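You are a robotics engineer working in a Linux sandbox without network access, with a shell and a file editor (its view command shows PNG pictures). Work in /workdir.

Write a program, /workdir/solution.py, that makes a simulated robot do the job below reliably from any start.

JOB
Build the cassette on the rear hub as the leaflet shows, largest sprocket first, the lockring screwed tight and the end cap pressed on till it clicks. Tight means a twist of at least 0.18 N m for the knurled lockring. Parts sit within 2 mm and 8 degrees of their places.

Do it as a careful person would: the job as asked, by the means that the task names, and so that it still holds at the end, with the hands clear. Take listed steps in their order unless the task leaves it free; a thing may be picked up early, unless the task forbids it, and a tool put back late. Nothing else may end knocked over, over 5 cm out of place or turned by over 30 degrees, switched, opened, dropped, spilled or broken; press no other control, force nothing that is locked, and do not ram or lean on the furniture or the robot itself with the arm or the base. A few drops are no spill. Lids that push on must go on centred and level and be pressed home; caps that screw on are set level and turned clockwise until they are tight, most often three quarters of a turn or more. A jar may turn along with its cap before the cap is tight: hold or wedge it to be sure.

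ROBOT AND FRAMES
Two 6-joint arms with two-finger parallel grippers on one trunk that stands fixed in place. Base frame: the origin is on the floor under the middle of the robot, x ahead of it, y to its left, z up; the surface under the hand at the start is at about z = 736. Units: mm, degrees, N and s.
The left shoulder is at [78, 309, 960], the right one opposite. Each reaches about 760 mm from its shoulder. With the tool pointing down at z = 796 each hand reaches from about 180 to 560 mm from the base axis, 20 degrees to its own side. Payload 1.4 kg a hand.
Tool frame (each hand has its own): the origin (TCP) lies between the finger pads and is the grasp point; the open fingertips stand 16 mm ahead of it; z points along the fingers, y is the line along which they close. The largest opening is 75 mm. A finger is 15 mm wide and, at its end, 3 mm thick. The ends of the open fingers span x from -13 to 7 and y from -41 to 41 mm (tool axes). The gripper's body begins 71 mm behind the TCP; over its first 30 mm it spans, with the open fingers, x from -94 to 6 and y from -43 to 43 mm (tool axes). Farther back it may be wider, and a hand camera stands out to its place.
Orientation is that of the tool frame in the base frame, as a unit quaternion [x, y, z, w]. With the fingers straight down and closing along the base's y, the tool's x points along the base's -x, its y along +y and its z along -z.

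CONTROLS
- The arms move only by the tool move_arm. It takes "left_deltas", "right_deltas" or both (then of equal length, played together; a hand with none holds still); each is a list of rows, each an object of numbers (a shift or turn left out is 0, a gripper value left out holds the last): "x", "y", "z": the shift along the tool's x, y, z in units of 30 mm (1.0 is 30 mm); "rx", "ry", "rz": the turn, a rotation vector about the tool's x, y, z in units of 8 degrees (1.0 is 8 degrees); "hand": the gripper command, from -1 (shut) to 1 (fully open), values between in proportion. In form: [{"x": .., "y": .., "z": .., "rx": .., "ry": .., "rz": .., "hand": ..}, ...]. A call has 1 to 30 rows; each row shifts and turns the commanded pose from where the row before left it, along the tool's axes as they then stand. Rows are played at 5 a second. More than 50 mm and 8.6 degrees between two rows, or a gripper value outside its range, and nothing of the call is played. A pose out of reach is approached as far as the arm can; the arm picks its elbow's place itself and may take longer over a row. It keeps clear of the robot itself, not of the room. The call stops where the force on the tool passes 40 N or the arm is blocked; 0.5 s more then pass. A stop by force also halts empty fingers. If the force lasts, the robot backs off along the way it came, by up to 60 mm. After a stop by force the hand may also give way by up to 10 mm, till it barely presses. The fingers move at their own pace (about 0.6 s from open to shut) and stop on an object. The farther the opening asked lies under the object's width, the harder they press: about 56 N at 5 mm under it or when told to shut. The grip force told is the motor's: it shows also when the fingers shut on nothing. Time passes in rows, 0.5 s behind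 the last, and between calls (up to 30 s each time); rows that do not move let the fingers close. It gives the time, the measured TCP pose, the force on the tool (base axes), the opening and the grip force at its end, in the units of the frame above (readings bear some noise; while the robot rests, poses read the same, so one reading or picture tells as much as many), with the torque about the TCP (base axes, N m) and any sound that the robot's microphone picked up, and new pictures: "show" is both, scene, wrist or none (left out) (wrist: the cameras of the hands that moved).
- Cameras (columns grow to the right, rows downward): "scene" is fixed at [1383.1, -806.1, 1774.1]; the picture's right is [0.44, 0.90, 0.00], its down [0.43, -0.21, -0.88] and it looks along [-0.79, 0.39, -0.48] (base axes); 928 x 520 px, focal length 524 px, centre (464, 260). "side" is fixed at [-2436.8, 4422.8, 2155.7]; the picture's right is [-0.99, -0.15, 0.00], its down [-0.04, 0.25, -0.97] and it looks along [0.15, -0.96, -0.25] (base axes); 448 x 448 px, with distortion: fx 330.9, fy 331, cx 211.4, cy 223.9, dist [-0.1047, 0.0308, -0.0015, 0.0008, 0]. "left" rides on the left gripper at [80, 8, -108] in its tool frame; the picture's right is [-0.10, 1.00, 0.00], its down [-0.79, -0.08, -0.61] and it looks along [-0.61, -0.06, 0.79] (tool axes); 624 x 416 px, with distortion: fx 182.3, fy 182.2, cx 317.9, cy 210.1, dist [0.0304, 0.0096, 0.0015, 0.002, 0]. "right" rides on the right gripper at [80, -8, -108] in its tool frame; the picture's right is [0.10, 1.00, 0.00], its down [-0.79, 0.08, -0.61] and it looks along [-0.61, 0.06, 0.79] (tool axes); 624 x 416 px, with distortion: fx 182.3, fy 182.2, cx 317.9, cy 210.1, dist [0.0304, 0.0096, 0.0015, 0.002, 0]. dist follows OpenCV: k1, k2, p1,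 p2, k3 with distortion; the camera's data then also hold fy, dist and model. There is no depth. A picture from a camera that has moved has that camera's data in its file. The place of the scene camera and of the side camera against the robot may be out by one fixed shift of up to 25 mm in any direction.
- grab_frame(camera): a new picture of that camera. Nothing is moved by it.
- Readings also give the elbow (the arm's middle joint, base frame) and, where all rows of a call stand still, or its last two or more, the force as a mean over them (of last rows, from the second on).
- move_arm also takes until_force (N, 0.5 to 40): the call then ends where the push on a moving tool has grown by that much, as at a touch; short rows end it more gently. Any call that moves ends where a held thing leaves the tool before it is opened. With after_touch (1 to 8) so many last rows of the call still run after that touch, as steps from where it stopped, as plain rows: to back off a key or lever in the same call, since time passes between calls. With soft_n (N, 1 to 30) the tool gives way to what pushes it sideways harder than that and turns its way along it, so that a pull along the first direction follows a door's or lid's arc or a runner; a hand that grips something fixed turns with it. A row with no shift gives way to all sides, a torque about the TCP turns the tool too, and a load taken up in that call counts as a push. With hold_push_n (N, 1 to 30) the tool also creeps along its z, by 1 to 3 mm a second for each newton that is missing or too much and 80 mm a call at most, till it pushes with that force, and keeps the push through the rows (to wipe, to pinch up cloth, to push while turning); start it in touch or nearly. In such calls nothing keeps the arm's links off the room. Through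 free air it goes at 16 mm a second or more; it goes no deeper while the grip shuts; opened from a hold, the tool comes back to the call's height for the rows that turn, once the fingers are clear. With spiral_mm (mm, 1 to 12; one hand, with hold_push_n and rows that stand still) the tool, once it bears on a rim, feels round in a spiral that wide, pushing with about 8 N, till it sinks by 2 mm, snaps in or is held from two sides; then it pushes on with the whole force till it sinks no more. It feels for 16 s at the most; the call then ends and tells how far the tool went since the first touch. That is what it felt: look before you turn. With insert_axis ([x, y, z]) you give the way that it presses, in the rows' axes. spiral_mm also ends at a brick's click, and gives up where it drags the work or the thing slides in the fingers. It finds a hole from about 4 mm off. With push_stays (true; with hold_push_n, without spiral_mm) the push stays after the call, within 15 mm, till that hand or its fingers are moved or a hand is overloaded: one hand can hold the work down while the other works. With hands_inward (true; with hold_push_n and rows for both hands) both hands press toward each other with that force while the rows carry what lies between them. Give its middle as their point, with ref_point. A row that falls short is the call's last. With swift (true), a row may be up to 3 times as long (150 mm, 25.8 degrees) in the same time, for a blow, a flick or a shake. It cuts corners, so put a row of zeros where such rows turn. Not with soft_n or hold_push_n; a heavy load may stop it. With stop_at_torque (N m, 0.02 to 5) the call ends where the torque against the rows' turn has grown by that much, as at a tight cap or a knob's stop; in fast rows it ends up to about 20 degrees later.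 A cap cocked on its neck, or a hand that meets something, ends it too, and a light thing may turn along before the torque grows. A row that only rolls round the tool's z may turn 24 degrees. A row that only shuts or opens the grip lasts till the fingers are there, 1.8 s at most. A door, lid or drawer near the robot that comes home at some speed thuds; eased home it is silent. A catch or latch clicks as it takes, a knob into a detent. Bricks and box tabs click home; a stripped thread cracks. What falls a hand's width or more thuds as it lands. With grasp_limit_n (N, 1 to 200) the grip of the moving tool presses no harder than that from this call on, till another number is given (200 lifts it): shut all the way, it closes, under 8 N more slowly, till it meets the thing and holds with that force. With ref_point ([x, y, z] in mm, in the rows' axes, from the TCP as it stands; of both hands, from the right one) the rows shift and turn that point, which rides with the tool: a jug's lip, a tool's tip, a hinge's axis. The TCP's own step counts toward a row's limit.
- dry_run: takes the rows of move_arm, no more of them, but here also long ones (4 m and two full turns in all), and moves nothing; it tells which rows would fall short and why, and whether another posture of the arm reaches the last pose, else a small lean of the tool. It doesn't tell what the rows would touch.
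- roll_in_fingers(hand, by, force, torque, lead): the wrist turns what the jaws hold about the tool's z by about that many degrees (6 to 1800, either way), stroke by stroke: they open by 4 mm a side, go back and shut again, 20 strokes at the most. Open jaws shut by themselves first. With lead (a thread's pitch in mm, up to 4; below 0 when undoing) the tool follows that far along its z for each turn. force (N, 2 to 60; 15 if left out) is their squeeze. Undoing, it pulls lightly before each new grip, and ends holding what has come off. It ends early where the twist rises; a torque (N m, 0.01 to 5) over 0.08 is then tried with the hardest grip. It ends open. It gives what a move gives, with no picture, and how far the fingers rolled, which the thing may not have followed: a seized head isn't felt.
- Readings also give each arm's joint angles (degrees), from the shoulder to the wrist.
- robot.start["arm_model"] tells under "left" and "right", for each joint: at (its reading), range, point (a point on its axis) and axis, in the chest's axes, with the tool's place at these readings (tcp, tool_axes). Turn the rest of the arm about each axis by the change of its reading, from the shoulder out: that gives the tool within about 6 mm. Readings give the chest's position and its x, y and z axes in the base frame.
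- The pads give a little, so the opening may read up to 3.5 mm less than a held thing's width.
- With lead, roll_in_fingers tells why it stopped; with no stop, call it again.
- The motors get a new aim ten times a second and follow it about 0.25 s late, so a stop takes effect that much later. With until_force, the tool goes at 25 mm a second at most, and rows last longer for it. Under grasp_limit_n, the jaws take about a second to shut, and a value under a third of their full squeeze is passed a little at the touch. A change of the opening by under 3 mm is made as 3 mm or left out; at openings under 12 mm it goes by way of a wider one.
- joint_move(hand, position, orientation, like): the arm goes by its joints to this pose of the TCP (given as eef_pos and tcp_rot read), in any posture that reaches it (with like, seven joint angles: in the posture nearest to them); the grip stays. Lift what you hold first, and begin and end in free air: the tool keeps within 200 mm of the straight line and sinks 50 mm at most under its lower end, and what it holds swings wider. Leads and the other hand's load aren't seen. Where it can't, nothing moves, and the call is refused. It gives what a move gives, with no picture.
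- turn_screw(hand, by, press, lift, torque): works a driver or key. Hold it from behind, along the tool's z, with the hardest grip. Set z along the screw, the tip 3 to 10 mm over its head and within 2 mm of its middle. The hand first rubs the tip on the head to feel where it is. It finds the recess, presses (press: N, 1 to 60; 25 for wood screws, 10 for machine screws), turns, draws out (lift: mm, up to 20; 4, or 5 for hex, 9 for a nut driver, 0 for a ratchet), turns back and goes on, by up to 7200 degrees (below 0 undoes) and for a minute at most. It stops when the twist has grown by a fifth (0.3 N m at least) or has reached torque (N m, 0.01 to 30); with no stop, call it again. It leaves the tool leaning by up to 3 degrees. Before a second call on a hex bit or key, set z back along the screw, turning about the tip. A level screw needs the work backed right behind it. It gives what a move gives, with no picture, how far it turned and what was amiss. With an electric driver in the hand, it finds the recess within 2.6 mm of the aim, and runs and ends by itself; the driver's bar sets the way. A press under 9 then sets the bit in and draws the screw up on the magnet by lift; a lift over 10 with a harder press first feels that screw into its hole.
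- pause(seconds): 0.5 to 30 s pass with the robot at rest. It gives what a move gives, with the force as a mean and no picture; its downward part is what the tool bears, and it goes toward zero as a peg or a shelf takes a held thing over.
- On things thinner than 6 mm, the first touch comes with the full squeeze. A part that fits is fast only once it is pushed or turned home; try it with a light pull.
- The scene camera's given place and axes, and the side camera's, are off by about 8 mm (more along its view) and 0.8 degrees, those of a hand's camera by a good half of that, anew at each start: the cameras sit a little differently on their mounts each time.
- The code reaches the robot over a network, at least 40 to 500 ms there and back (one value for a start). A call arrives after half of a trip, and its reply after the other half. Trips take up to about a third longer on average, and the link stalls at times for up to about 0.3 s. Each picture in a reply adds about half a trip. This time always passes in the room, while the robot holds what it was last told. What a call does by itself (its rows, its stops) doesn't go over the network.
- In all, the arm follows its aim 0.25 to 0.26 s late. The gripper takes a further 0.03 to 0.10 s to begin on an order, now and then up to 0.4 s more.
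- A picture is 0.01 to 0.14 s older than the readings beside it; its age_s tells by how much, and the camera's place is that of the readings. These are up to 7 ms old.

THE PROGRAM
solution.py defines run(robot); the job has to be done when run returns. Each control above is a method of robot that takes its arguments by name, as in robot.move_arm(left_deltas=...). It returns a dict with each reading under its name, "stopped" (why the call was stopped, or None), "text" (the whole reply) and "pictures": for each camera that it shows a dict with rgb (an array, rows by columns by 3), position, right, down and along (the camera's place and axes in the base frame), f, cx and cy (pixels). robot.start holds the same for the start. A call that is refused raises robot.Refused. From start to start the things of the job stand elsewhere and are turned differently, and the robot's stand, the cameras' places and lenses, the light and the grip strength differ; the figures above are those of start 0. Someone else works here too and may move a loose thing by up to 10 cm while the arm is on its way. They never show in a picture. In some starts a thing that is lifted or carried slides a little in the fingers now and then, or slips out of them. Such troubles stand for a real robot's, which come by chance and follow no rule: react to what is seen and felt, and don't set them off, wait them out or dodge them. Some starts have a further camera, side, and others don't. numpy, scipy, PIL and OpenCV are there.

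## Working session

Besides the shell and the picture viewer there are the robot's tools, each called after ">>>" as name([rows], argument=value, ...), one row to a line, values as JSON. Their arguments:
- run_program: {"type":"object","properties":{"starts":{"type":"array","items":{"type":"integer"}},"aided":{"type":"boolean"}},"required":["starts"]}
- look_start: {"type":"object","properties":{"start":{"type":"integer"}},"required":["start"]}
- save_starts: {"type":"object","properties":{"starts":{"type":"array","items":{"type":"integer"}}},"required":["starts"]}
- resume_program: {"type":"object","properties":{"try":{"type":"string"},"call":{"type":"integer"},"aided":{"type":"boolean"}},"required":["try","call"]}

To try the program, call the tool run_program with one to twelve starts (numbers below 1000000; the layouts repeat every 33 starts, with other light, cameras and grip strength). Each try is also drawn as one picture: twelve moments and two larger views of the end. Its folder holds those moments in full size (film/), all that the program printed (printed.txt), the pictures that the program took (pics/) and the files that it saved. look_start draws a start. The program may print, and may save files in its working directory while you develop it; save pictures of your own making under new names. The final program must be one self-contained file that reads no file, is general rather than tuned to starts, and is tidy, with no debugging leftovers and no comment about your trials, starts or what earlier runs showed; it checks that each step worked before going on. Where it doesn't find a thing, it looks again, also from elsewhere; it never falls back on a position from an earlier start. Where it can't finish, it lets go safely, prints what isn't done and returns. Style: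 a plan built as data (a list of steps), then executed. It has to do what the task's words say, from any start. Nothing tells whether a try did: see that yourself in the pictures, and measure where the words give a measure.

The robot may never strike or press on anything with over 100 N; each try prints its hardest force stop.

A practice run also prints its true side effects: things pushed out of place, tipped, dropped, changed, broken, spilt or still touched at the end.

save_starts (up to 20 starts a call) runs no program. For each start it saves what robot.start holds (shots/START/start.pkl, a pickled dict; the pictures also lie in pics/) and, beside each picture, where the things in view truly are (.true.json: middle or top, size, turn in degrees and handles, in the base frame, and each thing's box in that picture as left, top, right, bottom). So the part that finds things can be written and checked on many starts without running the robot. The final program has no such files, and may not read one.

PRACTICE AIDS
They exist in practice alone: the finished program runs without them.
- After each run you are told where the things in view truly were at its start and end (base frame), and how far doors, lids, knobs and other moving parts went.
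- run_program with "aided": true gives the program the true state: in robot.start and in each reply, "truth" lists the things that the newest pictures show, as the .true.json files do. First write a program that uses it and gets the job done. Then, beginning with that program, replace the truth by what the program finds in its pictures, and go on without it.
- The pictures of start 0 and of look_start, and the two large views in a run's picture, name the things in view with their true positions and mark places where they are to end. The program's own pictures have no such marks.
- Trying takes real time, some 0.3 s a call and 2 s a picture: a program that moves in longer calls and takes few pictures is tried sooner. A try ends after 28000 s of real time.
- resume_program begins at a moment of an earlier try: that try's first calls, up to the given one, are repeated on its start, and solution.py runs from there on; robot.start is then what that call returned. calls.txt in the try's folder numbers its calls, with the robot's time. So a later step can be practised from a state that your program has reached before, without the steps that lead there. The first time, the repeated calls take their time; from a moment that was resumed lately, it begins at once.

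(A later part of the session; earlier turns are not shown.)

```bash
cd /workdir && cat src/p1.py src/p2.py
```

```text
"""Build the cassette on the rear hub, as the leaflet shows.

Everything is planned in the board frame: its origin lies on the hub's axis on
top of the parts board, x points away from the robot and z up (mm, degrees).
The hand cameras tell where the hands and the parts truly are, by fitting edge
models to their pictures.  While one hand works at the hub, the other watches.
"""
import itertools
from collections import namedtuple

import cv2
import numpy as np
from scipy import ndimage
from scipy.optimize import least_squares
from scipy.spatial.transform import Rotation

Step = namedtuple("Step", "action part")

PLAN = [
    Step("stack", "thick spacer"),
    Step("stack", "sprocket 17"),
    Step("stack", "thin spacer 1"),
    Step("stack", "sprocket 16"),
    Step("stack", "thin spacer 2"),
    Step("stack", "sprocket 15"),
    Step("stack", "thin spacer 3"),
    Step("stack", "sprocket 14"),
    Step("stack", "thin spacer 4"),
    Step("stack", "sprocket 13"),
    Step("stack", "thin spacer 5"),
    Step("stack", "sprocket 12"),
    Step("stack", "thin spacer 6"),
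    Step("stack", "sprocket 11"),
    Step("screw_on", "lockring"),
    Step("press_on", "end cap"),
]


class Failed(Exception):
    """Something did not work; the step may be tried again."""


# ------------------------------------------------------------------ geometry

UP = np.array([0.0, 0.0, 1.0])


def turn(vector):
    return Rotation.from_rotvec(np.radians(np.asarray(vector, float))).as_matrix()


def unit(v):
    return v / (np.linalg.norm(v, axis=-1, keepdims=True) + 1e-12)


def wrap(angle, period=360.0):
    return (angle + period / 2) % period - period / 2


def bearing(v):
    return np.degrees(np.arctan2(v[1], v[0]))


def polar(radius, angle, z=0.0):
    a = np.radians(angle)
    return np.stack(np.broadcast_arrays(radius * np.cos(a), radius * np.sin(a), z), -1)


def pointing(heading, tilt):
    """Tool axes for fingers that lean by tilt from straight down toward heading."""
    return turn([0, 0, heading]) @ turn([0, 180 - tilt, 0])


class Pose:
    def __init__(self, p=(0, 0, 0), R=np.eye(3)):
        self.p, self.R = np.array(p, float), R

    def __matmul__(self, other):
        return Pose(self(other.p), self.R @ other.R)

    def __call__(self, points):
        return np.asarray(points) @ self.R.T + self.p

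    def __sub__(self, other):
        """The shift and rotation vector that lead from the other pose to this one."""
        rotation = Rotation.from_matrix(self.R @ other.R.T).as_rotvec()
        return np.r_[self.p - other.p, np.degrees(rotation)]

    def __add__(self, twist):
        return Pose(self.p + twist[:3], turn(twist[3:]) @ self.R)

    def inverse(self):
        return Pose(-self.R.T @ self.p, self.R.T)

    def raised(self, height):
        return Pose(self.p + height * UP, self.R)

    @property
    def yaw(self):
        return bearing((self.R[0, 0] + self.R[1, 1], self.R[1, 0] - self.R[0, 1]))

    @property
    def lean(self):
        return np.degrees(np.arccos(min(1.0, abs(self.R[2, 2]))))


# ------------------------------------------------------- shapes of the things

Pinch = namedtuple("Pinch", "heading middle width")


class Shape:
    """A thing's edges, and the solid rings with which it hides other edges."""

    def __init__(self):
        self.rows, self.walls, self.solids = np.zeros((0, 16)), [], []

    def edge(self, path, side, face, rounding=0.0, weight=1.0):
        """Add the edge along a fine path, between a side wall and a top or bottom face."""
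        steps = np.diff(path, axis=0)
        along, ones = unit(steps), np.ones((len(steps), 1))
        rank = (len(self.rows) + np.arange(len(steps))) * 0.618034 % 1
        self.rows = np.r_[self.rows, np.c_[
            path[:-1] + steps / 2, along, side * np.cross(along, UP), ones * face * UP,
            ones * rounding, ones * weight, np.linalg.norm(steps, axis=1), rank]]
        return self

    def outline(self, corners, spacing, side=1, face=1, **style):
        for a, b in zip(corners, np.roll(corners, -1, axis=0)):
            count = max(1, round(np.linalg.norm(b - a) / spacing))
            self.edge(np.linspace(a, b, count + 1), side, face, **style)
        return self

    def ring(self, inner, outer, low, high, rounding=0.0, weight=1.0, faces=(1, -1)):
        for (radius, side), face in itertools.product(((outer, 1), (inner, -1)), faces):
            if radius:
                path = polar(radius, np.linspace(0, 360, int(4 * radius)), high if face > 0 else low)
                self.edge(path, side, face, rounding, weight)
        if high - low >= 3:
            self.walls.append((outer, low + 1.5, high - 1.5, weight))
        self.solids.append((inner, outer, low, high))
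        return self

    def edges(self, eye, focal):
        """Points, directions and weights of the edges that face the eye, a few pixels apart."""
        pixels = focal * self.rows[:, 14] / np.linalg.norm(eye - self.rows[:, :3], axis=1)
        rows = self.rows[self.rows[:, 15] < pixels * self.rows[:, 13] / 2]
        point, along, side, face, rounding = np.split(rows[:, :13], [3, 6, 9, 12], axis=1)
        a, b = ((unit(eye - point) * n).sum(1, keepdims=True) for n in (side, face))
        crease = (a > 0) & (b > 0)
        normal = unit(np.where(crease, side + face, abs(b) * side + abs(a) * face))
        weight = np.where(crease, np.where(rounding > 0.5, 0, 0.6), 1)
        found = np.c_[point + rounding * (normal - side - face), along, weight]
        found = [found[((np.maximum(a, b) > 0) & (weight > 0))[:, 0]]]
        for radius, low, high, density in self.walls:
            pixels = focal * (high - low) * np.hypot(*eye[:2]) / ((eye - high * UP) ** 2).sum()
            count = round(density * (4 + pixels / 2))
            graze = np.degrees(np.arccos(min(1.0, radius / np.hypot(*eye[:2]))))
            for angle in (bearing(eye) - graze, bearing(eye) + graze):
                found.append(np.c_[polar(radius, angle, np.linspace(low, high, count)),
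                                   np.tile([0, 0, 1, 1], (count, 1))])
        return np.concatenate(found)

    def hides(self, eye, points):
        ray = points - eye
        rise = np.where(abs(ray[:, 2]) < 1e-6, 1e-6, ray[:, 2])
        nearest = -(ray[:, :2] @ eye[:2]) / (ray[:, :2] ** 2).sum(1)
        last = 1 - 1.5 / np.linalg.norm(ray, axis=1)
        hidden = np.zeros(len(points), bool)
        for inner, outer, low, high in self.solids:
            a, b = (low + 0.25 - eye[2]) / rise, (high - 0.25 - eye[2]) / rise
            enter, leave = np.maximum(np.minimum(a, b), 0), np.minimum(np.maximum(a, b), last)
            t = np.array([np.clip(nearest, enter, leave), enter, leave])
            r = np.hypot(eye[0] + ray[:, 0] * t, eye[1] + ray[:, 1] * t)
            hidden |= (enter < leave) & (r[0] < outer - 0.25) & (r.max(0) > inner + 0.25)
        return hidden


class Thing:
    def __init__(self, shape, pose):
        self.shape, self.pose = shape, pose


class Part(Thing):
    """A loose part.  Its origin lies on its axis, in the face on which it rests."""

    def __init__(self, name, shape, post, radius, height, teeth=0, yaw=0):
        super().__init__(shape, Pose(post, turn(yaw * UP)))
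        self.name, self.radius, self.height, self.teeth = name, radius, height, teeth
        self.post, self.flat = np.array(post, float), height < 5

    def near(self, place, within):
        return np.hypot(*(self.pose.p - place)[:2]) < within

    def pinches(self):
        """Ways to pinch the part by its rim, in its own frame.  A sprocket is held by two teeth."""
        level = max(self.height / 2, self.height - 3)
        if not self.teeth:
            return [Pinch(heading, level * UP, 2 * self.radius) for heading in range(0, 360, 10)]
        tips = polar(self.radius, np.arange(self.teeth) * 360 / self.teeth, level)
        return [Pinch(bearing(a - b) - 90, (a + b) / 2, np.linalg.norm(a - b))
                for skip in {self.teeth // 2, (self.teeth + 1) // 2}
                for a, b in zip(tips, np.roll(tips, skip, axis=0))]


BOARD = np.array([[-159.5, -349, 0], [139, -349, 0], [139, 349, 0], [-159.5, 349, 0]])
STAND = np.array([[-41.3, -59, 19.75], [41.3, -59, 19.75], [41.3, 59, 19.75], [-41.3, 59, 19.75]])
POST_TOP, SHOULDER, FREEHUB_TOP, CAP_SEAT, AXLE_TOP = 12.0, 108.0, 143.0, 153.0, 162.5
HUB, RIB_YAW, RIB_PITCH = np.zeros(3), 30.0, 60.0
SPROCKET_POSTS = {17: (92, 290), 16: (-100, 290), 15: (-4, 200), 14: (-100, 110),
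                  13: (92, 110), 12: (-4, 290), 11: (-100, 200)}
THIN_POSTS = [(-105, -115), (-105, -275), (85, -275), (85, -195), (-10, -275), (-105, -195)]
THICK_POST, LOCKRING_POST, CAP_POST = (-10, -195), (-10, -115), (85, -115)


def splined(core, rib, half_width, yaw, z):
    """Corners of the outline of six ribs or notches."""
    angles = [-half_width, 0, half_width, half_width, RIB_PITCH / 2, RIB_PITCH - half_width]
    angles = (yaw + RIB_PITCH * np.arange(6)[:, None] + angles).ravel()
    return polar(np.tile([rib] * 3 + [core] * 3, 6) + 0.1, angles, z)


def sprocket(teeth):
    tip, height, half = 12.7 / (2 * np.sin(np.pi / teeth)) + 1.88, 1.85, np.pi / teeth
    flank = half - 2.9 / (tip - 3.5)
    angles = np.degrees(2 * half * np.arange(teeth)[:, None]
                        + [-flank, -1.3 / tip, 1.3 / tip, flank, half]).ravel()
    radii = tip - np.tile([3.5, 0, 0, 3.5, 5.6], teeth)
    shape = Shape()
    for face, z in ((1, height), (-1, 0)):
        shape.outline(polar(radii, angles, z), 2.2, 1, face)
        shape.outline(splined(15.5, 17.5, 16.7, 0, z), 2.2, -1, face)
    shape.solids.append((16.0, tip - 3.5, 0, height))
    post = (*SPROCKET_POSTS[teeth], POST_TOP)
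    return Part(f"sprocket {teeth}", shape, post, tip, height, teeth, yaw=23 * teeth - 90)


def spacer(name, post, height):
    return Part(name, Shape().ring(17.6, 20.5, 0, height, 1.0), (*post, POST_TOP), 20.5, height)


def make_parts():
    parts = [sprocket(teeth) for teeth in SPROCKET_POSTS]
    parts += [spacer(f"thin spacer {i + 1}", post, 3.0) for i, post in enumerate(THIN_POSTS)]
    parts += [spacer("thick spacer", THICK_POST, 4.5),
              Part("lockring", Shape().ring(8.3, 19.5, 0, 8, 0.3), (*LOCKRING_POST, 13), 19.5, 8),
              Part("end cap", Shape().ring(0, 10.4, 0, 13, 1.0), (*CAP_POST, 8), 10.4, 13)]
    return {part.name: part for part in parts}


def make_hub():
    hub = Shape().outline(STAND, 3, weight=0.15).outline(STAND * [1, 1, 0], 3, face=-1, weight=0.1)
    hub.ring(0, 7.5, FREEHUB_TOP, AXLE_TOP, 0.9, faces=(1,))
    hub.ring(12.8, 15, SHOULDER, FREEHUB_TOP, faces=()).walls.pop()
    hub.outline(splined(15, 17.05, 15, RIB_YAW, FREEHUB_TOP - 0.5), 2)
    hub.walls.append((16.95, SHOULDER + 1, FREEHUB_TOP - 2, 1))
    hub.ring(0, 19.5, 103, SHOULDER).ring(0, 29, 99.5, 103, 0.6).ring(0, 28, 48.5, 52, 0.6, 0.5)
    hub.solids += [(0, 16.3, SHOULDER, FREEHUB_TOP - 1), (0, 16, 20, 100), (0, 55, 0, 19)]
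    return Thing(hub, Pose())


def make_board():
    """The board, followed by its wooden posts; the last two are those of the lockring and the cap."""
    things = [Thing(Shape().outline(BOARD, 3, weight=0.25), Pose())]
    for places, radius, height, boss, top in ((SPROCKET_POSTS.values(), 19, POST_TOP, 14.5, 14.3),
                                              (THIN_POSTS + [THICK_POST], 19, POST_TOP, 15.9, 14.3),
                                              ([LOCKRING_POST], 13, 8.2, 6.5, 12.2),
                                              ([CAP_POST], 9.9, 8.2, 6.5, 12.0)):
        post = Shape().ring(0, radius, 0, height, 0.3, 0.4).ring(0, boss, height, top, 0.3, 0.4, faces=(1,))
        things += [Thing(post, Pose((*place, 0))) for place in places]
    return things


# A finger in the tool frame, y counted outward from its pad: its outline, and its hull.
FINGER_OUTLINE = np.array([
    [7.1, 22.7, -49.1], [7.1, 16.4, -34], [7.1, 7.5, -12.9], [6.9, 5.5, -1.1], [7, 2.6, 14.2],
    [6.4, 0.3, 14.7], [-4, 0.1, 14.5], [-16.5, 0.1, 0.9], [-25.6, 0.7, -9.4], [-41.9, 1.8, -27.3]])
FINGER_HULL = np.array([[7, 0, 15], [7, 3, 15], [-4, 0, 15], [-4, 3, 15], [7, 23, -49],
                        [7, 0, -75], [7, 23, -75], [-85, 0, -75], [-85, 15, -75]])
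FINGER_END = np.r_[FINGER_HULL[:4], [[7, 6, 0], [-17, 0, 0], [-17, 5, 0]]]
GRIPPER_BODY = np.array(list(itertools.product((-94, 6), (-45, 45), (-71, -101))))
FINGERTIP = np.array([7, 0, 15.5])


def both_fingers(points, gap):
    return [(points + [0, gap / 2, 0]) * [1, side, 1] for side in (1, -1)]


def finger_edges(gap):
    found = []
    for outline in both_fingers(FINGER_OUTLINE, gap):
        for a, b in zip(outline, outline[1:]):
            count = max(2, round(np.linalg.norm(b - a) / 2.2))
            found += [np.r_[a + (b - a) * (i + 0.5) / count, unit(b - a), 1] for i in range(count)]
    return np.array(found)
```

```bash
cd /workdir && cat src/p3.py src/p4.py
```

```text
# -------------------------------------------------------------------- vision

DIRECTIONS = 8
Fit = namedtuple("Fit", "pose support")


def best_of(fits):
    return max(fits, key=lambda found: found.support, default=Fit(None, 0.0))


def sample(image, pixels, method=cv2.INTER_CUBIC):
    return cv2.remap(image, pixels.astype(np.float32), None, method, borderMode=cv2.BORDER_REPLICATE)


class View:
    """A picture and the pose of the camera that took it."""

    def __init__(self, picture, camera):
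        self.rgb, self.camera, self.lens = picture["rgb"], camera, picture["dist"]
        self.focal = np.array([picture["f"], picture["fy"]])
        self.centre = np.array([picture["cx"] - 0.45, picture["cy"] - 0.9])
        self.size = np.array(self.rgb.shape[1::-1])
        self.covered = np.pad(np.zeros(self.size[::-1] - 10, np.uint8), 5, constant_values=1)
        opponent = np.float32([[0.33, 0.33, 0.33], [0.8, 0, -0.8], [-0.45, 0.9, -0.45]])
        smooth = cv2.GaussianBlur(self.rgb.astype(np.float32), (0, 0), 0.6)
        self.image = cv2.transform(22 * np.sqrt(smooth + 20), opponent)
        self.maps = self.edge_maps()

    def edge_maps(self):
        """How much of an edge lies near each pixel, by direction: a wide and a narrow map."""
        gx, gy = (cv2.Sobel(self.image, -1, *order, scale=1 / 8) for order in ((1, 0), (0, 1)))
        xx, xy, yy = (cv2.transform(m, np.ones((1, 3))) for m in (gx * gx, gx * gy, gy * gy))
        total = xx + yy + 1e-6
        size = np.sqrt(total)
        self.grain = float(np.percentile(size[::4, ::4], 30))
        strength = np.clip((size - 1.5 * self.grain) / 7, 0, 1) * total / cv2.dilate(total, None)
        wide, narrow = [], []
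        for angle in np.arange(DIRECTIONS) * np.pi / DIRECTIONS:
            c, s = float(np.cos(angle)), float(np.sin(angle))
            share = (c * c * xx + 2 * c * s * xy + s * s * yy) / total
            edge = strength * np.square(np.square(share))
            wide.append(cv2.GaussianBlur(cv2.dilate(edge, None), (0, 0), 1.6))
            narrow.append(cv2.GaussianBlur(edge, (0, 0), 0.6))
        return np.array(wide), np.array(narrow)

    def project(self, points):
        q = (points - self.camera.p) @ self.camera.R
        x, y = (np.clip(q[..., i] / np.maximum(q[..., 2], 1e-3), -3, 3) for i in (0, 1))
        k1, k2, p1, p2, k3 = self.lens
        r = np.minimum(x * x + y * y, 5)
        gain = 1 + r * (k1 + r * (k2 + r * k3))
        return np.stack([x * gain + 2 * p1 * x * y + p2 * (r + 2 * x * x),
                         y * gain + 2 * p2 * x * y + p1 * (r + 2 * y * y)], -1) * self.focal + self.centre

    def index(self, pixels):
        column, row = (np.clip(pixels[..., i] + 0.5, 0, self.size[i] - 1).astype(int) for i in (0, 1))
        return row, column

    def cover(self, hand, gap):
        """Leave out the part of the picture that a gripper fills."""
        for hull in both_fingers(FINGER_HULL, gap) + [GRIPPER_BODY]:
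            corners = cv2.convexHull(np.round(self.project(hand(hull))).astype(np.int32))
            cv2.fillConvexPoly(self.covered, corners, 1)
            cv2.polylines(self.covered, [corners], True, 1, 3)

    def shows(self, points):
        return self.covered[self.index(self.project(points))] == 0

    def visible_edges(self, things, scene, density=1):
        """The edges of these things, in the board frame, that nothing in the scene hides."""
        found = []
        for thing in things:
            edges = thing.shape.edges(thing.pose.inverse()(self.camera.p), density * self.focal[0])
            found.append(moved(edges, thing.pose))
        found = np.concatenate(found)
        found = found[self.shows(found[:, :3])]
        for thing in scene:
            local = thing.pose.inverse()
            found = found[~thing.shape.hides(local(self.camera.p), local(found[:, :3]))]
        return found

    def edges_across(self, pixels, normals, reach=4):
        """Offsets and weights of the three strongest edges along each normal."""
        steps = np.arange(-reach - 1, reach + 1.1, 0.5)
        line = pixels[:, None] + normals[:, None] * steps[:, None]
        along = (normals[:, ::-1] * [1, -1])[:, None]
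        profile = sum(sample(self.image, line + k * along) for k in (-0.8, 0, 0.8)) / 3
        slope = np.linalg.norm(profile[:, 2:] - profile[:, :-2], axis=2)
        before, peak, after = slope[:, :-2], slope[:, 1:-1], slope[:, 2:]
        offsets = steps[2:-2] + 0.25 * (before - after) / np.minimum(before - 2 * peak + after, -1e-3)
        peak = np.where((peak > before) & (peak >= after), peak, 0)
        best = np.argsort(-peak, axis=1)[:, :3]
        peak, offsets = np.take_along_axis(peak, best, 1), np.take_along_axis(offsets, best, 1)
        return offsets, np.clip((peak - 2 * self.grain) / 6, 0, 1) * peak / (peak[:, :1] + 1e-6)


def moved(edges, pose):
    return np.c_[pose(edges[:, :3]), edges[:, 3:6] @ pose.R.T, edges[:, 6]]


def spread(shift, angle):
    """Columns of twists, each one standard deviation of what a pose may be off by."""
    return np.diag(np.r_[np.broadcast_to(shift, 3), np.broadcast_to(angle, 3)].astype(float))


CERTAIN = np.zeros((6, 1))


class Overlay:
    """Model edges laid over a view, and how they move as the model's pose does."""

    def __init__(self, view, edges, pose=Pose(), doubt=CERTAIN):
        points, along = pose(edges[:, :3]), edges[:, 3:6] @ pose.R.T
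        self.view, self.weights, self.pixels = view, edges[:, 6], view.project(points)
        self.normals = unit(view.project(points + 0.1 * along) - self.pixels)[:, ::-1] * [1, -1]
        shifts = doubt.T[:, None, :3] + np.cross(np.radians(doubt.T[:, None, 3:]), points - pose.p)
        self.flow = (view.project(points + 0.01 * shifts) - self.pixels) / 0.01
        self.bins = np.round(bearing(self.normals.T) * DIRECTIONS / 180).astype(int) % DIRECTIONS

    def scores(self, guesses, level):
        some = slice(None, None, 1 + len(self.pixels) // 400)
        pixels = self.pixels[some] + np.tensordot(guesses, self.flow[:, some], 1)
        found = self.view.maps[level][(self.bins[some], *self.view.index(pixels))]
        return found @ self.weights[some] / self.weights[some].sum()


def search(sights, pose, doubt):
    """The best pose within the doubt, to about a pixel.  Sights pair views with model edges."""
    random = np.random.default_rng(0)
    overlays = [Overlay(view, edges, pose, doubt) for view, edges in sights]
    best = np.zeros((1, doubt.shape[1]))
    for level, scatter, count in ((0, 1.2, 1500), (0, 0.5, 700), (0, 0.25, 500), (1, 0.15, 500), (1, 0.07, 300)):
        guesses = best[random.integers(len(best), size=count)]
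        guesses = np.r_[best, guesses + scatter * random.normal(size=guesses.shape)]
        score = np.mean([overlay.scores(guesses, level) for overlay in overlays], axis=0)
        best = guesses[np.argsort(0.003 * (guesses ** 2).sum(1) - score)[:25]]
    return pose + doubt @ best[0]


def refine(sights, pose, doubt):
    """Draw the model's edges onto the nearest ones in the views, to a fraction of a pixel."""
    overlays = [Overlay(view, edges, pose, doubt) for view, edges in sights]
    found = [overlay.view.edges_across(overlay.pixels, overlay.normals) for overlay in overlays]
    offsets, strengths = (np.concatenate(column) for column in zip(*found))
    slopes = np.concatenate([(overlay.flow * overlay.normals).sum(2).T for overlay in overlays])
    weights = np.concatenate([overlay.weights for overlay in overlays])
    change = np.zeros(doubt.shape[1])
    for width in (1.3, 1.1, 0.9, 0.8, 0.7, 0.6, 0.6, 0.6, 0.6):
        match = strengths * np.exp(-0.5 * ((offsets - (slopes @ change)[:, None]) / width) ** 2)
        match *= weights[:, None] / (match.sum(1, keepdims=True) + 0.2)
        change = np.linalg.solve(slopes.T * match.sum(1) @ slopes + 0.5 * np.eye(len(change)),
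                                 slopes.T @ (match * offsets).sum(1))
    return Fit(pose + doubt @ change, match.sum() / weights.sum())


def fit(sights_at, pose, doubt):
    """Search and refine a pose; sights_at gives the sights to be expected of a pose."""
    result = Fit(pose, 0.0)
    for stage in range(3):
        sights = [(view, edges) for view, edges in sights_at(result.pose) if len(edges) >= 8]
        if not sights:
            return Fit(pose, 0.0)
        result = refine(sights, result.pose, doubt) if stage else Fit(search(sights, pose, doubt), 0.0)
    return result


def fit_things(views, things, pose, doubt, scene):
    """Fit the pose of the first of the things; the others ride on it."""
    others = [thing for thing in scene if thing not in things]

    def sights_at(pose):
        ghosts = [Thing(thing.shape, pose @ things[0].pose.inverse() @ thing.pose) for thing in things]
        return [(view, moved(view.visible_edges(ghosts, others + ghosts), pose.inverse())) for view in views]
    return fit(sights_at, pose, doubt)


def fit_camera(view, scene, pivot, doubt, unsure=()):
    """Correct a view's camera by the scene it shows; the doubt is that of a pose at the pivot."""
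    origin, known = Pose(pivot), [thing for thing in scene if thing not in unsure]
    sights = [(view, moved(view.visible_edges(known, scene), origin.inverse()))]
    found = fit(lambda pose: sights, origin, doubt)
    return Fit(origin @ found.pose.inverse() @ view.camera, found.support)


def evidence(views, thing, scene):
    """The support of those of a thing's edges that nothing else in the scene accounts for."""
    sights = []
    for view in views:
        edges = view.visible_edges([thing], scene + [thing])
        own, known = Overlay(view, edges), Overlay(view, view.visible_edges(scene, scene, 3))
        apart = own.pixels[:, None] - known.pixels
        alike = (abs(apart).max(2) < 4) & (abs((apart * known.normals).sum(2)) < 1.2)
        alike &= abs(own.normals @ known.normals.T) > 0.9
        edge_on = abs(unit(view.camera.p - thing.pose.p) @ thing.pose.R[:, 2]) < 0.2
        if not (edge_on or alike.any(1).all()):
            sights.append((view, edges[~alike.any(1)]))
    count = sum(len(edges) for _, edges in sights)
    return count and refine(sights, Pose(), CERTAIN).support * count / (count + 25)


def contrast(view, part, places, axes):
    """For many poses, how much a part's face would stand out from what lies within and around it."""
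    inner, outer = part.shape.solids[0][:2]
    inset = min(2.5, (outer - inner) / 2)
    radii = np.array([inner + inset, inner - 3.5 if inner else outer + 4, outer - inset, part.radius + 4])
    circles = polar(radii[:, None], np.arange(0, 360, 24), part.height).reshape(-1, 3)
    pixels = view.project(places[:, None] + circles @ axes.transpose(0, 2, 1))
    a, within, b, around = np.split(sample(view.image, pixels, cv2.INTER_LINEAR), 4, axis=1)
    ridge = np.sqrt(np.maximum(((a - within) * (b - around) - (a - b) ** 2).sum(2), 0))
    return (ridge / (ridge + 15) * (1 - view.covered[view.index(pixels[:, :ridge.shape[1]])])).mean(1)


def likely_poses(views, part, centre, taken):
    """Poses round a centre in which a part may lie, flat or leaning, apart from the places taken."""
    random, count = np.random.default_rng(), 32000
    lean = random.uniform(8, 42, count) * (random.random(count) < 0.65 * (part.radius > part.height))
    height = np.where(lean > 0, part.radius * np.sin(np.radians(lean)), random.choice([-8, 0, 0, 5, 14, 20], count))
    places = centre * [1, 1, 0] + polar(190 * random.random(count) ** 0.8, random.uniform(0, 360, count), height)
    leans = polar(lean, random.uniform(0, 360, count))
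    for scatter, keep in ((3, 200), (2.5, 100), (2, 50), (1.5, 30), (1, 20), (0, 14)):
        axes = turn(leans)
        score = sum(contrast(view, part, places, axes) for view in views)
        score *= np.linalg.norm((places[:, None] - taken)[..., :2], axis=2).min(1) > 8
        score *= (places[:, 2] > part.radius * np.hypot(*axes[:, 2, :2].T) - 13) & (axes[:, 2, 2] > 0.65)
        kept = []
        for _ in range(keep):
            kept.append(score.argmax())
            score[np.linalg.norm(places - places[kept[-1]], axis=1) < 8] = -1
        kept = np.repeat(kept, 10000 // keep if scatter else 1)
        places = places[kept] + scatter * random.normal(size=(len(kept), 3))
        leans = leans[kept] + scatter * random.normal(size=(len(kept), 3)) * [3, 3, 0] * (leans[kept] != 0)
    return [Pose(place, axes) for place, axes in zip(places, turn(leans))]


def fit_stray(views, part, guess, scene):
    """Fit a part in any pose near a guess; the support is the evidence for it."""
    for shift, lean, spin in ((2.5, 7, 10), (1, 3, 3)):
        guess = fit_things(views, [part], guess, spread(shift, (lean, lean, spin * bool(part.teeth))), scene).pose
    return Fit(guess, evidence(views, Thing(part.shape, guess), [thing for thing in scene if thing is not part]))


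def fit_mount(shots, nominal):
    """Where a camera truly sits on its gripper, from pictures of the fingers with their gaps."""
    origin = Pose(nominal.p)
    sights = [(View(picture, nominal), moved(finger_edges(gap), origin.inverse())) for picture, gap in shots]
    found = fit(lambda pose: sights, search(sights, origin, spread(5, 0)), spread(1.5, 0.15))
    return Fit(origin @ found.pose.inverse() @ nominal, found.support)


def find_board(view, posts, height):
    """Rough camera poses in the board frame, from a view whose camera is given in the base frame.

    The wooden posts show as warm spots on the blue board, and their pattern is matched.
    """
    cell, corner = 3.0, np.array([120, -600, height])
    grid = corner + cell * np.stack(np.meshgrid(np.arange(230), np.arange(400), 0, indexing="ij"), -1)[:, :, 0]
    pixels = view.project(grid)
    colour = np.log(cv2.GaussianBlur(view.rgb.astype(np.float32), (0, 0), 0.7) + 12)
    warmth = sample(np.clip(colour[..., 0] - colour[..., 2], -0.6, 0.3), pixels)
    contrast = ndimage.gaussian_filter(warmth, 10 / cell) - ndimage.gaussian_filter(warmth, 30 / cell)
    spots = (contrast == ndimage.maximum_filter(contrast, 15)) & (contrast > 0.07) & view.shows(grid)
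    if spots.sum() < 6:
        return []
    distance, nearest = ndimage.distance_transform_edt(~spots, cell, return_indices=True)
    closeness = np.pad(np.exp(-(distance / 16) ** 2), 130)
    matches = []
    for yaw, scale in itertools.product(range(-30, 31, 3), (0.92, 0.96, 1, 1.04, 1.08)):
        cells = np.round(scale * posts @ turn([0, 0, yaw]).T / cell).astype(int)[:, :2]
        score = sum(closeness[i:i + spots.shape[0], j:j + spots.shape[1]] for i, j in cells + 130)
        at = np.unravel_index(score.argmax(), score.shape)
        matches.append((score[at], yaw, at, cells))
    given, cameras = view.camera, []
    for _, yaw, at, cells in sorted(matches, key=lambda match: -match[0])[:4]:
        rows, columns = np.clip(cells + at, 0, np.array(spots.shape) - 1).T
        near = distance[rows, columns] < 20
        seen = pixels[tuple(nearest[:, rows, columns])][near]
        start = Pose(grid[at] - posts[0, 2] * UP, turn([0, 0, yaw])).inverse() @ given

        def misfit(twist):
            view.camera = start + twist
            return np.r_[(view.project(posts[near]) - seen).ravel(), twist[:3] / 40, twist[3:] / 5]
        cameras.append(start + least_squares(misfit, np.zeros(6), loss="soft_l1").x)
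    view.camera = given
    return cameras


# ---------------------------------------------------------------------- arms

SIGN = {"left": 1, "right": -1}
UPPER_ARM, FOREARM, WRIST_LINK, WRIST = 264.0, 252.2, 74.0, np.array([-44, 0, -166.3])
CROSSBAR, COLUMN = np.array([158, np.inf, 843]), 37.0   # the trunk's front top edge; an arm's foot
FULL_GAP = 75.0
SLACK = spread(0.8, 0.25)
GOOD_SCENE = 0.47


def shoulder(side):
    return np.array([60.0, 300.0 * SIGN[side], 960.0])


def posture(side, pose):
    """For a tool pose in the base frame: the degrees left to the nearest joint limit
    (the stretched elbow is one), and the tool's twist for a degree of each joint."""
    wrist = pose(WRIST)
    out = polar(1, bearing(wrist - shoulder(side)))
    across, root = np.array([-out[1], out[0], 0]), shoulder(side) + 20 * out
    swing = pose.R[:, 2] @ across
    link = unit(pose.R[:, 2] - swing * across)
    fifth = np.cross(across, link)
    reach = wrist - WRIST_LINK * link - root
    bend = np.arccos(np.clip((reach @ reach - UPPER_ARM ** 2 - FOREARM ** 2) / (2 * UPPER_ARM * FOREARM), -1, 1))
    lift = np.arctan2(reach @ out, reach[2]) - np.arctan2(FOREARM * np.sin(bend), UPPER_ARM + FOREARM * np.cos(bend))
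    elbow = root + UPPER_ARM * (np.sin(lift) * out + np.cos(lift) * UP)
    bend, lift, swing = np.degrees([bend, lift, np.arcsin(swing)])
    nod = 166.2 - bearing((-link[2], link @ out)) - lift - bend
    margin = min(bend - 12, 160 - bend, 88 - abs(nod), 88 - abs(swing), 118 - abs(bearing(fifth @ pose.R)))
    axes = np.array([UP, across, across, across, fifth, pose.R[:, 2]])
    points = np.array([shoulder(side), root, elbow, root + reach, wrist, wrist])
    return margin, np.c_[np.cross(np.radians(axes), pose.p - points), axes].T


def between(start, goal, step, angle):
    """Evenly spaced poses from just after the start up to the goal."""
    twist = goal - start
    count = int(max(np.linalg.norm(twist[:3]) / step, np.linalg.norm(twist[3:]) / angle)) + 1
    return [start + twist * (i + 1) / count for i in range(count)]


def gripper_balls(hand, gap):
    """Centres and radii of balls that hold the gripper, wrist and camera, fingertips apart."""
    half = gap / 2
    balls = np.array([[-12, half + 4, -20, 20], [-15, half + 8, -52, 25], [-55, half + 4, -55, 25],
                      [-20, 22, -86, 34], [-68, 22, -86, 34], [-44, 0, -130, 38],
                      [-44, 0, -175, 52], [-44, 0, -240, 55], [35, 0, -120, 25], [87, 0, -117, 32]])
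    balls = np.r_[balls, balls[:5] * [1, -1, 1, 1]]
    return hand(balls[:, :3]), balls[:, 3]


class Arm:
    """An arm that is steered in the board frame.

    Its readings are off the truth.  Each picture refines a belief of where the board
    stands (x, y, z, yaw) and of each joint's offset; what is left over is the slack.
    The arm also rests a little off its aim; the trim makes up for that.
    """

    def __init__(self, job, side):
        self.job, self.side, self.sign = job, side, SIGN[side]
        self.belief, self.slack, self.covariance = np.zeros(10), np.zeros(6), None
        self.aim, self.trim, self.mount = self.reading, np.zeros(6), None

    def read(self, name):
        return self.job.reply[f"{self.side}_{name}"]

    @property
    def reading(self):
        return Pose(self.read("eef_pos"), Rotation.from_quat(self.read("tcp_rot")).as_matrix())

    @property
    def gap(self):
        return self.read("finger_gap")

    @property
    def board(self):
        return Pose(self.belief[:3], turn(self.belief[3] * UP))

    @property
    def hand(self):
        return self.board.inverse() @ (self.reading + self.error(self.reading))

    def error(self, reading):
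        return posture(self.side, reading)[1] @ self.belief[4:] + self.slack

    def reading_for(self, hand):
        true = reading = self.board @ hand
        for _ in range(3):
            reading = true + -self.error(reading)
        return reading

    def margin(self, hand):
        """The degrees left to a joint's limit or the millimetres to the trunk, whichever are fewer."""
        true = self.board @ hand
        reading = true + -self.error(true)
        centres, radii = gripper_balls(reading, FULL_GAP)
        trunk = np.minimum(np.linalg.norm(np.maximum(centres - CROSSBAR, 0), axis=1),
                           np.hypot(*(centres - shoulder(self.side))[:, :2].T) - COLUMN)
        return min(posture(self.side, reading)[0], (trunk - radii).min())

    def heading_to(self, point):
        return bearing(point - self.board.inverse()(shoulder(self.side)))

    def sensitivity(self):
        lever = np.cross(np.radians(UP), self.reading.p - self.board.p)
        return np.c_[-np.eye(6, 3), -np.r_[lever, UP], posture(self.side, self.reading)[1]]

    def doubt(self):
        slopes = self.sensitivity()
        return np.linalg.cholesky(slopes @ self.covariance @ slopes.T + SLACK ** 2)

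    def learn(self, hand):
        """Take in where a picture shows the hand to be."""
        self.slack = np.zeros(6)
        if self.covariance is None:
            yaw = (self.reading @ hand.inverse()).yaw
            self.belief = np.r_[self.reading.p - turn(yaw * UP) @ hand.p, yaw, np.zeros(6)]
            self.covariance = np.diag(np.square([30, 30, 30, 8, 0.3, 1, 1.3, 1.5, 1.5, 2.5]))
        slopes, doubt = self.sensitivity(), self.doubt()
        gain = self.covariance @ slopes.T @ np.linalg.inv(doubt @ doubt.T)
        self.belief += gain @ (self.board @ hand - self.board @ self.hand)
        self.covariance += 1e-3 * np.eye(10) - gain @ slopes @ self.covariance
        self.slack = self.board @ hand - self.board @ self.hand

    def reframe(self, origin):
        board = self.board @ origin
        self.belief[:4] = *board.p, board.yaw

    def play(self, path, gap=None, **options):
        """Lead the aim along a path; tell why it was stopped, if it was."""
        for first in range(0, len(path), 30):
            rows = []
            for pose in path[first:first + 30]:
                twist = (self.aim.inverse() @ pose - Pose()) / [30, 30, 30, 8, 8, 8]
                rows.append(dict(zip(("x", "y", "z", "rx", "ry", "rz"), twist.tolist())))
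                self.aim = pose
            if gap is not None:
                rows[0]["hand"] = min(1.0, float(2 * gap / FULL_GAP - 1))
            reply = self.job.reply = self.job.robot.move_arm(**{f"{self.side}_deltas": rows}, **options)
            self.job.heard += [line for line in reply["text"].splitlines() if line.startswith("heard")]
            if reply["stopped"]:
                self.aim = self.reading
                return reply["stopped"]
            if "out of reach" in reply["text"]:
                wanted, self.aim = self.aim, self.reading + self.trim
                if np.linalg.norm(wanted.p - self.aim.p) > 15:
                    return f"the {self.side} arm does not reach"
        return None

    def push(self, *poses, step=35, angle=7, **options):
        """Go through poses of the hand, where something may hold it back."""
        path = [self.aim]
        for pose in poses:
            path += between(path[-1], self.reading_for(pose) + self.trim, step, angle)
        last = path[-1] - path[-2]
        if np.linalg.norm(last[:3]) > 6:
            path[-1:] = [path[-2] + share * last for share in (0.6, 0.9, 1)]
        return self.play(path[1:], **options)

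    def move(self, *poses, **options):
        """Go through poses of the hand in free air."""
        stopped = self.push(*poses, **options)
        if stopped:
            raise Failed(stopped)
        self.trim += 0.3 * (self.aim - self.reading - self.trim)

    def settle(self, goal, within, tries=5):
        """Edge toward a pose; the joints stick and slip, so that takes several steps."""
        for _ in range(tries):
            off = goal - self.hand
            if np.linalg.norm(off[:3] / within) < 1 and np.linalg.norm(off[3:]) < 0.8:
                break
            self.move(goal)

    def open(self, gap):
        self.play([self.aim], gap)

    def picture(self):
        return self.job.robot.grab_frame(camera=self.side)["pictures"][self.side]
```

```bash
cd /workdir && sed -n 1,330p src/p5.py
```

```text
# ------------------------------------------------------------------- the job

TRIES = 5
TILTS = sorted(range(0, 46, 5), key=lambda tilt: abs(tilt - 16))
OVER = 186.0        # height at which parts are brought over the axle
CARRY = 40.0        # height at which parts are carried over the board
GOOD_PART = 0.5
STROKE = 45.0       # the lockring is turned from this many degrees one side to as many the other
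TIGHT = 0.35        # N m beyond the drag of the joints; much more would turn the stand along


class Grasp:
    """A hand's hold on a part, with the fingertips reaching by depth under the pinched line.

    The grip is the part's pose in the tool frame; yaw is how it is to be turned on the hub.
    """

    def __init__(self, arm, part, pinch, tilt, depth, yaw):
        self.arm, self.part, self.width, self.depth, self.yaw = arm, part, pinch.width, depth, yaw
        sin, cos = np.sin(np.radians(tilt)), np.cos(np.radians(tilt))
        end = min(11, depth / (sin + 1e-6))
        slant = (depth - end * sin) / (sin + cos)
        pad = Pose(FINGERTIP - np.array([end + slant, 0, depth / cos + slant]) / 2)
        self.planned = pad @ Pose(pinch.middle, pointing(pinch.heading, tilt)).inverse()
        self.grip = self.taken = self.planned

    def at(self, place, turned=0.0):
        """The hand's pose that holds the part level at a place.  Only a small swing is made up for."""
        swing = (self.grip - self.planned)[4]
        grip = self.grip + np.r_[0, 0, 0, 0, np.clip(swing, -5, 5) - swing, 0]
        return Pose(place, turn((self.yaw + turned) * UP)) @ grip.inverse()

    def at_hub(self, height, turned=0.0):
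        return self.at(height * UP, turned)

    def arc(self, height, end):
        """Poses that turn the part about the hub's axis from where it is."""
        turned = self.turned
        return [self.at_hub(height, a) for a in np.linspace(turned, end, int(abs(end - turned) / 6) + 2)[1:]]

    @property
    def turned(self):
        return wrap((self.arm.hand @ self.grip).yaw - self.yaw)

    @property
    def height(self):
        return (self.arm.hand @ self.grip).p[2]

    @property
    def holds(self):
        return -3.7 < self.arm.gap - self.width < 1


def note(*a):
    pass


class Job:
    def __init__(self, robot):
        self.robot, self.reply, self.heard = robot, robot.start, []
        self.arms = [Arm(self, side) for side in SIGN]
        self.parts, self.board, self.built = make_parts(), make_board(), [make_hub()]
        self.scene = self.board + self.built + list(self.parts.values())
        self.top, self.carried = SHOULDER, None

    def other(self, arm):
        return self.arms[arm is self.arms[0]]

    # ---- seeing

    def survey(self, arm):
        """Find the board, from several places if need be.  The first survey calibrates the camera."""
        posts = np.array([post.pose.p + POST_TOP * UP for post in self.board[1:-2]])
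        picture = arm.picture()
        axes = Rotation.from_matrix(np.array([picture[name] for name in ("right", "down", "along")]).T)
        nominal = arm.reading.inverse() @ Pose(picture["position"], axes.as_matrix())
        shots = [] if arm.mount else [(picture, arm.gap)]
        arm.belief, arm.slack, arm.covariance = np.zeros(10), np.zeros(6), None
        for x, y, heading, tilt in ((330, 240, -15, 8), (400, 200, -25, 12), (290, 300, 0, 15), (380, 330, -40, 15)):
            arm.move(Pose((x, y * arm.sign, 1000), pointing(heading * arm.sign, tilt)))
            picture = arm.picture()
            if shots:
                shots.append((picture, arm.gap))
                arm.mount, support = fit_mount(shots, nominal)
                note("mount", arm.side, support, arm.mount - nominal)
            view = View(picture, arm.reading @ arm.mount)
            view.cover(arm.reading, arm.gap)
            best = Fit(None, 0.0)
            for view.camera in find_board(view, posts, 765):
                for doubt in (spread(6, 1.5), spread(2, 0.5)):
                    view.camera, support = fit_camera(view, self.scene, view.camera.p * [0, 0.7, 0], doubt, self.built)
                if support > best.support:
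                    best = Fit(view.camera, support)
            note("survey", arm.side, view, best.support)
            if best.support > 0.56:
                arm.learn(best.pose @ arm.mount.inverse())
                arm.move(self.rest(arm))
                return
        raise Failed("the board was not found")

    def look(self, arm, unsure=()):
        """Take a picture, and find from it where the hand truly is."""
        if arm.covariance is None:
            raise Failed("the board has not been found yet")
        other = self.other(arm)
        for limit in (4, np.inf):
            hand = arm.hand
            view = View(arm.picture(), hand @ arm.mount)
            view.cover(hand, arm.gap)
            if (view.camera.inverse()(other.hand(GRIPPER_BODY))[:, 2] > 0).any():
                view.cover(other.hand, other.gap)
            for widen in (1.3, 3, 6):
                view.camera = hand @ arm.mount
                view.camera, support = fit_camera(view, self.scene, hand.p, widen * arm.doubt(), unsure)
                if support > GOOD_SCENE:
                    break
            seen = view.camera @ arm.mount.inverse()
            note("look", arm.side, view, support, seen - hand)
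            if support > GOOD_SCENE and np.linalg.norm(seen.p - hand.p) < limit:
                arm.learn(seen)
                return view
            self.reply = self.robot.pause(seconds=0.5)
        raise Failed("the board is not where it was")

    def find_in_hand(self, grasp):
        """Look where a held part is; it may have slid or swung between the pads."""
        arm, part = grasp.arm, grasp.part
        if not grasp.holds:
            raise Failed(f"the {part.name} slipped out of the fingers")
        part.pose = arm.hand @ grasp.grip
        views = [self.look(eye, [part]) for eye in (arm, self.other(arm))]
        taken, (x, y, z) = arm.hand @ grasp.taken, arm.hand.R.T
        modes = np.c_[np.r_[x, 0, 0, 0], np.r_[z, 0, 0, 0], bool(part.teeth) * np.r_[0, 0, 0, UP],
                      part.flat * np.r_[np.cross(UP, np.radians(y)) * part.height / 2, y]]
        play = 0.4 if part.teeth else 0.12
        firm, swung, slid = (play, play, 1, 0), (play / 2, play / 2, 1, 6), (3.5, 3.5, 2, 6)
        cases = [(taken, firm, 0), (taken, swung, 0.02), (taken, slid, 0.06), (part.pose, swung, 0.025)]
        fits = [fit_things(views, [part], pose, modes * sizes, self.scene) for pose, sizes, _ in cases]
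        best = np.argmax([found.support - surprise - 0.007 * np.linalg.norm(found.pose.p - taken.p)
                          for found, (_, _, surprise) in zip(fits, cases)])
        part.pose = fits[best].pose
        note("held", part, views, [f.support for f in fits], best, (part.pose - Pose(R=turn(part.pose.yaw * UP)))[:5],
             wrap(part.pose.yaw - 30, 60) * bool(part.teeth), "slip", arm.hand.inverse() @ part.pose - grasp.taken)
        grasp.grip = arm.hand.inverse() @ part.pose
        grasp.taken = Pose(grasp.taken.p, grasp.grip.R)
        return views

    def height_on_hub(self, part, expected):
        """Look how high a part sits on the hub."""
        part.pose = Pose(expected * UP, turn(part.pose.yaw * UP))
        views = [self.look(arm, [part]) for arm in self.arms]
        found = fit_things(views, [part], part.pose, spread((0.3, 0.3, 2), (0.3, 0.3, bool(part.teeth))), self.scene)
        note("seated", part, views, found.support, found.pose - part.pose)
        if found.support < 0.4:
            raise Failed(f"the {part.name} is not to be seen on the hub")
        return found.pose.p[2]

    def find_hub(self):
        """The stand is loose on the board: look where it is, and keep the frame's origin on it."""
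        views = [self.look(arm, self.built) for arm in self.arms]
        for places in ([HUB], itertools.product(range(-108, 109, 12), range(-108, 109, 12), [0])):
            found = best_of(fit_things(views, self.built, Pose(place), spread((4, 4, 0), (0, 0, 5)), self.scene)
                            for place in places)
            note("hub", views, found.support, found.pose)
            if found.support > GOOD_SCENE:
                break
        else:
            raise Failed("the hub was not found")
        if np.linalg.norm(found.pose - Pose()) > 2:
            for thing in self.scene:
                if thing not in self.built:
                    thing.pose = found.pose.inverse() @ thing.pose
            for part in self.parts.values():
                part.post = found.pose.inverse()(part.post)
            for arm in self.arms:
                arm.reframe(found.pose)

    def viewpoint(self, place, aside):
        """The arm and the pose that give the steepest close view of a place, from one side."""
        options = []
        for arm, share, back, height, tilt in itertools.product(
                self.arms, (1, 0.5), (-30, 0, 40, 80, 120), (85, 120, 160, 200), range(-5, 46, 5)):
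            heading = arm.heading_to(place) + share * aside
            pose = Pose(place + polar(-back, heading, height), pointing(heading, tilt))
            sight = place - pose(arm.mount.p)
            if arm.sign * place[1] > -40 and 0.22 < -unit(sight) @ pose.R[:, 0] < 0.7:
                options.append(((1 + share) * sight[2] / (sight @ sight), arm, pose))
        for _, arm, pose in sorted(options, key=lambda option: option[0]):
            if arm.margin(pose) > 15 and self.room(pose, FULL_GAP) > 15:
                return arm, pose
        arm = self.arms[int(place[1] < 0)]
        return arm, self.rest(arm)

    def look_for(self, part, place, guess):
        """Look at a place from two sides, and fit the part in whatever pose it shows."""
        views = []
        for aside in (-28, 28):
            arm, pose = self.viewpoint(place, aside)
            self.travel(arm, pose, FULL_GAP)
            views.append(self.look(arm, [part]))
            self.travel(arm, self.rest(arm))
        guesses = [guess, Pose(part.post)]
        if np.hypot(*place[:2]) < 15 and place[2] > SHOULDER - 5:
            guesses += [Pose(height * UP) for height in np.arange(self.top, AXLE_TOP, 6)]
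            guesses += [Pose(137 * UP, turn(polar(28, angle))) for angle in range(0, 360, 60)]
        else:
            taken = np.array([other.pose.p for other in self.parts.values() if other is not part])
            guesses += likely_poses(views, part, place, taken)
        fits = [fit_stray(views, part, guess, self.scene) for guess in guesses]
        found = best_of(fits)
        # A sprocket's teeth fit in many ways, its notches in only one of them.
        turns = [found.pose @ Pose(R=turn(angle * UP)) for angle in np.arange(0, 359, 360 / max(part.teeth, 1))]
        found = Fit(best_of(fit_things(views, [part], pose, spread(0.3, 0.5), self.scene) for pose in turns).pose, found.support)
        part.pose = found.pose
        note("stray", part, views, place, sorted(round(f.support, 2) for f in fits)[-4:], found.pose.p, found.pose.lean)
        return found

    def locate(self, part):
        """Find a part again: first round where it was last, then all over the board."""
        last, best = part.pose, Fit(None, 0.0)
        places = [last.p * [1, 1, 0], (self.top + 15) * UP]
        places += [np.array([x, y, 0.0]) for x in (-85, 75) for y in (-270, -110, 110, 270)]
        for count, place in enumerate(sorted(places, key=lambda place: np.linalg.norm(place - last.p))):
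            found = self.look_for(part, place, last)
            if found.support > 0.4:
                best = best_of([best, self.look_for(part, found.pose.p, found.pose)])
            if best.support > 0.56 - 0.01 * count:
                part.pose = best.pose
                return
            part.pose = last
        raise Failed(f"the {part.name} was not found")

    # ---- planning

    def rest(self, arm):
        for x in range(-110, 0, 15):
            place = np.array([x, 215 * arm.sign, 200])
            pose = Pose(place, pointing(0.6 * arm.heading_to(place), 25))
            if arm.margin(pose) > 35:
                break
        return pose

    def room(self, hand, gap):
        """How far the gripper stays from the hub, its stand and the board."""
        centres, radii = gripper_balls(hand, gap)
        hub = np.maximum(np.hypot(*centres[:, :2].T) - 36, centres[:, 2] - AXLE_TOP)
        stand = np.linalg.norm(np.maximum(abs(centres) - STAND[2], 0), axis=1)
        return (np.minimum(np.minimum(hub, stand), centres[:, 2] + 5) - radii).min()

    def finger_room(self, hand, grasp):
        """How far the fingers' ends stay from the stand, the board, the posts and the other parts as they close."""
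        ends = hand(np.concatenate(both_fingers(FINGER_END, grasp.width) + both_fingers(FINGER_END, grasp.width + 10)))
        discs = [(part.post, 19, 3) for part in self.parts.values() if part.flat or part is not grasp.part]
        discs += [(part.pose.p, part.radius, part.height) for part in self.parts.values()
                  if part not in self.built + [grasp.part]]
        apart = [np.maximum(np.hypot(*(ends - centre)[:, :2].T) - radius, ends[:, 2] - centre[2] - height)
                 for centre, radius, height in discs]
        return min(np.min(apart), (abs(ends) - STAND[2]).max(1).min(), ends[:, 2].min() - min(0, grasp.part.pose.p[2]) + 3)

    def plan_grasp(self, part, depth, place):
        """The most upright grasp that reaches both the part and the place to which it is to go."""
        options = []
        for arm, tilt, pinch in itertools.product(self.arms, TILTS, part.pinches()):
            axes, to_place = part.pose.R @ turn(pinch.heading * UP), arm.heading_to(place)
            off = wrap(bearing(axes[:, 0]) - arm.heading_to(part.pose.p))
            if abs(off) < 100 and min(arm.sign * part.pose.p[1], arm.sign * place[1]) > -60:
                keyed = part.teeth and not place[:2].any()
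                for yaw in np.arange(RIB_YAW, 360, RIB_PITCH) if keyed else [to_place - pinch.heading]:
                    cost = abs(tilt - min(15, 5 * depth)) + (off / 9) ** 2 + (wrap(pinch.heading + yaw - to_place) / 5) ** 2
                    options.append((cost + (50 * axes[2, 1]) ** 2, arm, pinch, tilt, yaw))
        options.sort(key=lambda option: option[0])
        for demand, (_, arm, pinch, tilt, yaw) in itertools.product((1, 0.3), options):
            grasp = Grasp(arm, part, pinch, tilt, depth, yaw)
            pick, put = part.pose @ grasp.grip.inverse(), grasp.at(place)
            if ((part.near(HUB, 15) or self.room(pick, pinch.width + 10) > 10 * demand)
                    and arm.margin(put) > 25 * demand and self.finger_room(pick, grasp) > demand
                    and min(map(arm.margin, (pick, pick.raised(45), put.raised(45)))) > 12 * demand):
                note("grasp", part.name, arm.side, "tilt", tilt)
                return grasp
        raise Failed(f"no way to take the {part.name}")

    def plan_turning(self, part):
        """The most upright grasp with which a whole stroke can be turned at the hub."""
        for tilt, arm in itertools.product(range(15, 56, 5), self.arms):
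            grasp = Grasp(arm, part, part.pinches()[0], tilt, 3.5, arm.heading_to(HUB) + 9)
            if min(arm.margin(grasp.at_hub(self.top + 14, turned)) for turned in (-STROKE - 18, STROKE)) > 12:
                note("grasp", part.name, arm.side, "tilt", tilt)
                return grasp
        raise Failed(f"no way to turn the {part.name}")

    def route(self, grasp, start, goal):
        """Hand poses that carry a part from one pose to another: low, and round the other parts."""
        if start.p[2] > goal.p[2]:
            return self.route(grasp, goal, start)[::-1]
        grid = itertools.product((-120, -95, -55, -5, 40, 90), grasp.arm.sign * np.arange(-25, 250, 45), [CARRY])
        ways = np.array([[start.p, via, stage, (*stage[:2], goal.p[2]), goal.p]
                         for via, stage in itertools.product(grid, repeat=2)])
        legs = np.diff(ways, axis=1)
        points = ways[:, :-1] + np.linspace(0.05, 0.95, 10)[:, None, None, None] * legs
        risk = np.ones(points.shape[:-1])
        below = [(self.built[0], 62, 2)] + [(post, 19, 0.5) for post in self.board[1:]]
        below += [(part, part.radius, 3) for part in self.parts.values() if part not in self.built + [grasp.part]]
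        for thing, radius, weight in below:
            apart = np.linalg.norm((points - thing.pose.p)[..., :2], axis=-1) - radius - grasp.part.radius
            risk += weight * np.clip(0.5 - apart / 16, 0, 1)
        risk *= points[..., 2] * np.linalg.norm(legs, axis=-1)
        turns = [turn(share * (goal - start)[3:]) @ start.R for share in (0, 0.5, 1, 1, 1)]
        ends = [pose @ grasp.grip.inverse() for pose in (start, goal)]
        room = min([9] + [self.room(hand, grasp.width) for hand in ends]) - 1
        margin = min([9] + [grasp.arm.margin(hand) for hand in ends]) - 1
        for way in ways[np.argsort(risk.sum((0, 2)))]:
            hands = [Pose(p, R) @ grasp.grip.inverse() for p, R in zip(way, turns)]
            passed = (pose for a, b in zip(hands, hands[1:]) for pose in between(a, b, 40, 20))
            if all(self.room(pose, grasp.width) > room and grasp.arm.margin(pose) > margin for pose in passed):
                note("route", way[1:3, :2])
                return hands
        raise Failed(f"no way to carry the {grasp.part.name}")

    def route_to(self, grasp, place):
        """The route from over where a part is to over a place."""
        start, goal = (np.r_[p[:2], max(CARRY, p[2] + 20) if p[2] < 90 else OVER] for p in (grasp.part.pose.p, place))
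        return self.route(grasp, Pose(start, turn(grasp.part.pose.yaw * UP)), grasp.at(goal) @ grasp.grip)

    def watch(self, eye, hands, gap):
        """Bring a hand's camera to where it sees the hub's top from the side of the working hand."""
        target, best = FREEHUB_TOP * UP, (np.inf, None)
        balls = [gripper_balls(hand, gap) for hand in hands]
        centres, radii = (np.concatenate(column) for column in zip(*balls))
        first = bearing(-hands[0].R[:, 0])
        options = itertools.product(range(20, 91, 10), (160, 180, 210, 240), (30, 42), (10, 20, 30, 40))
```

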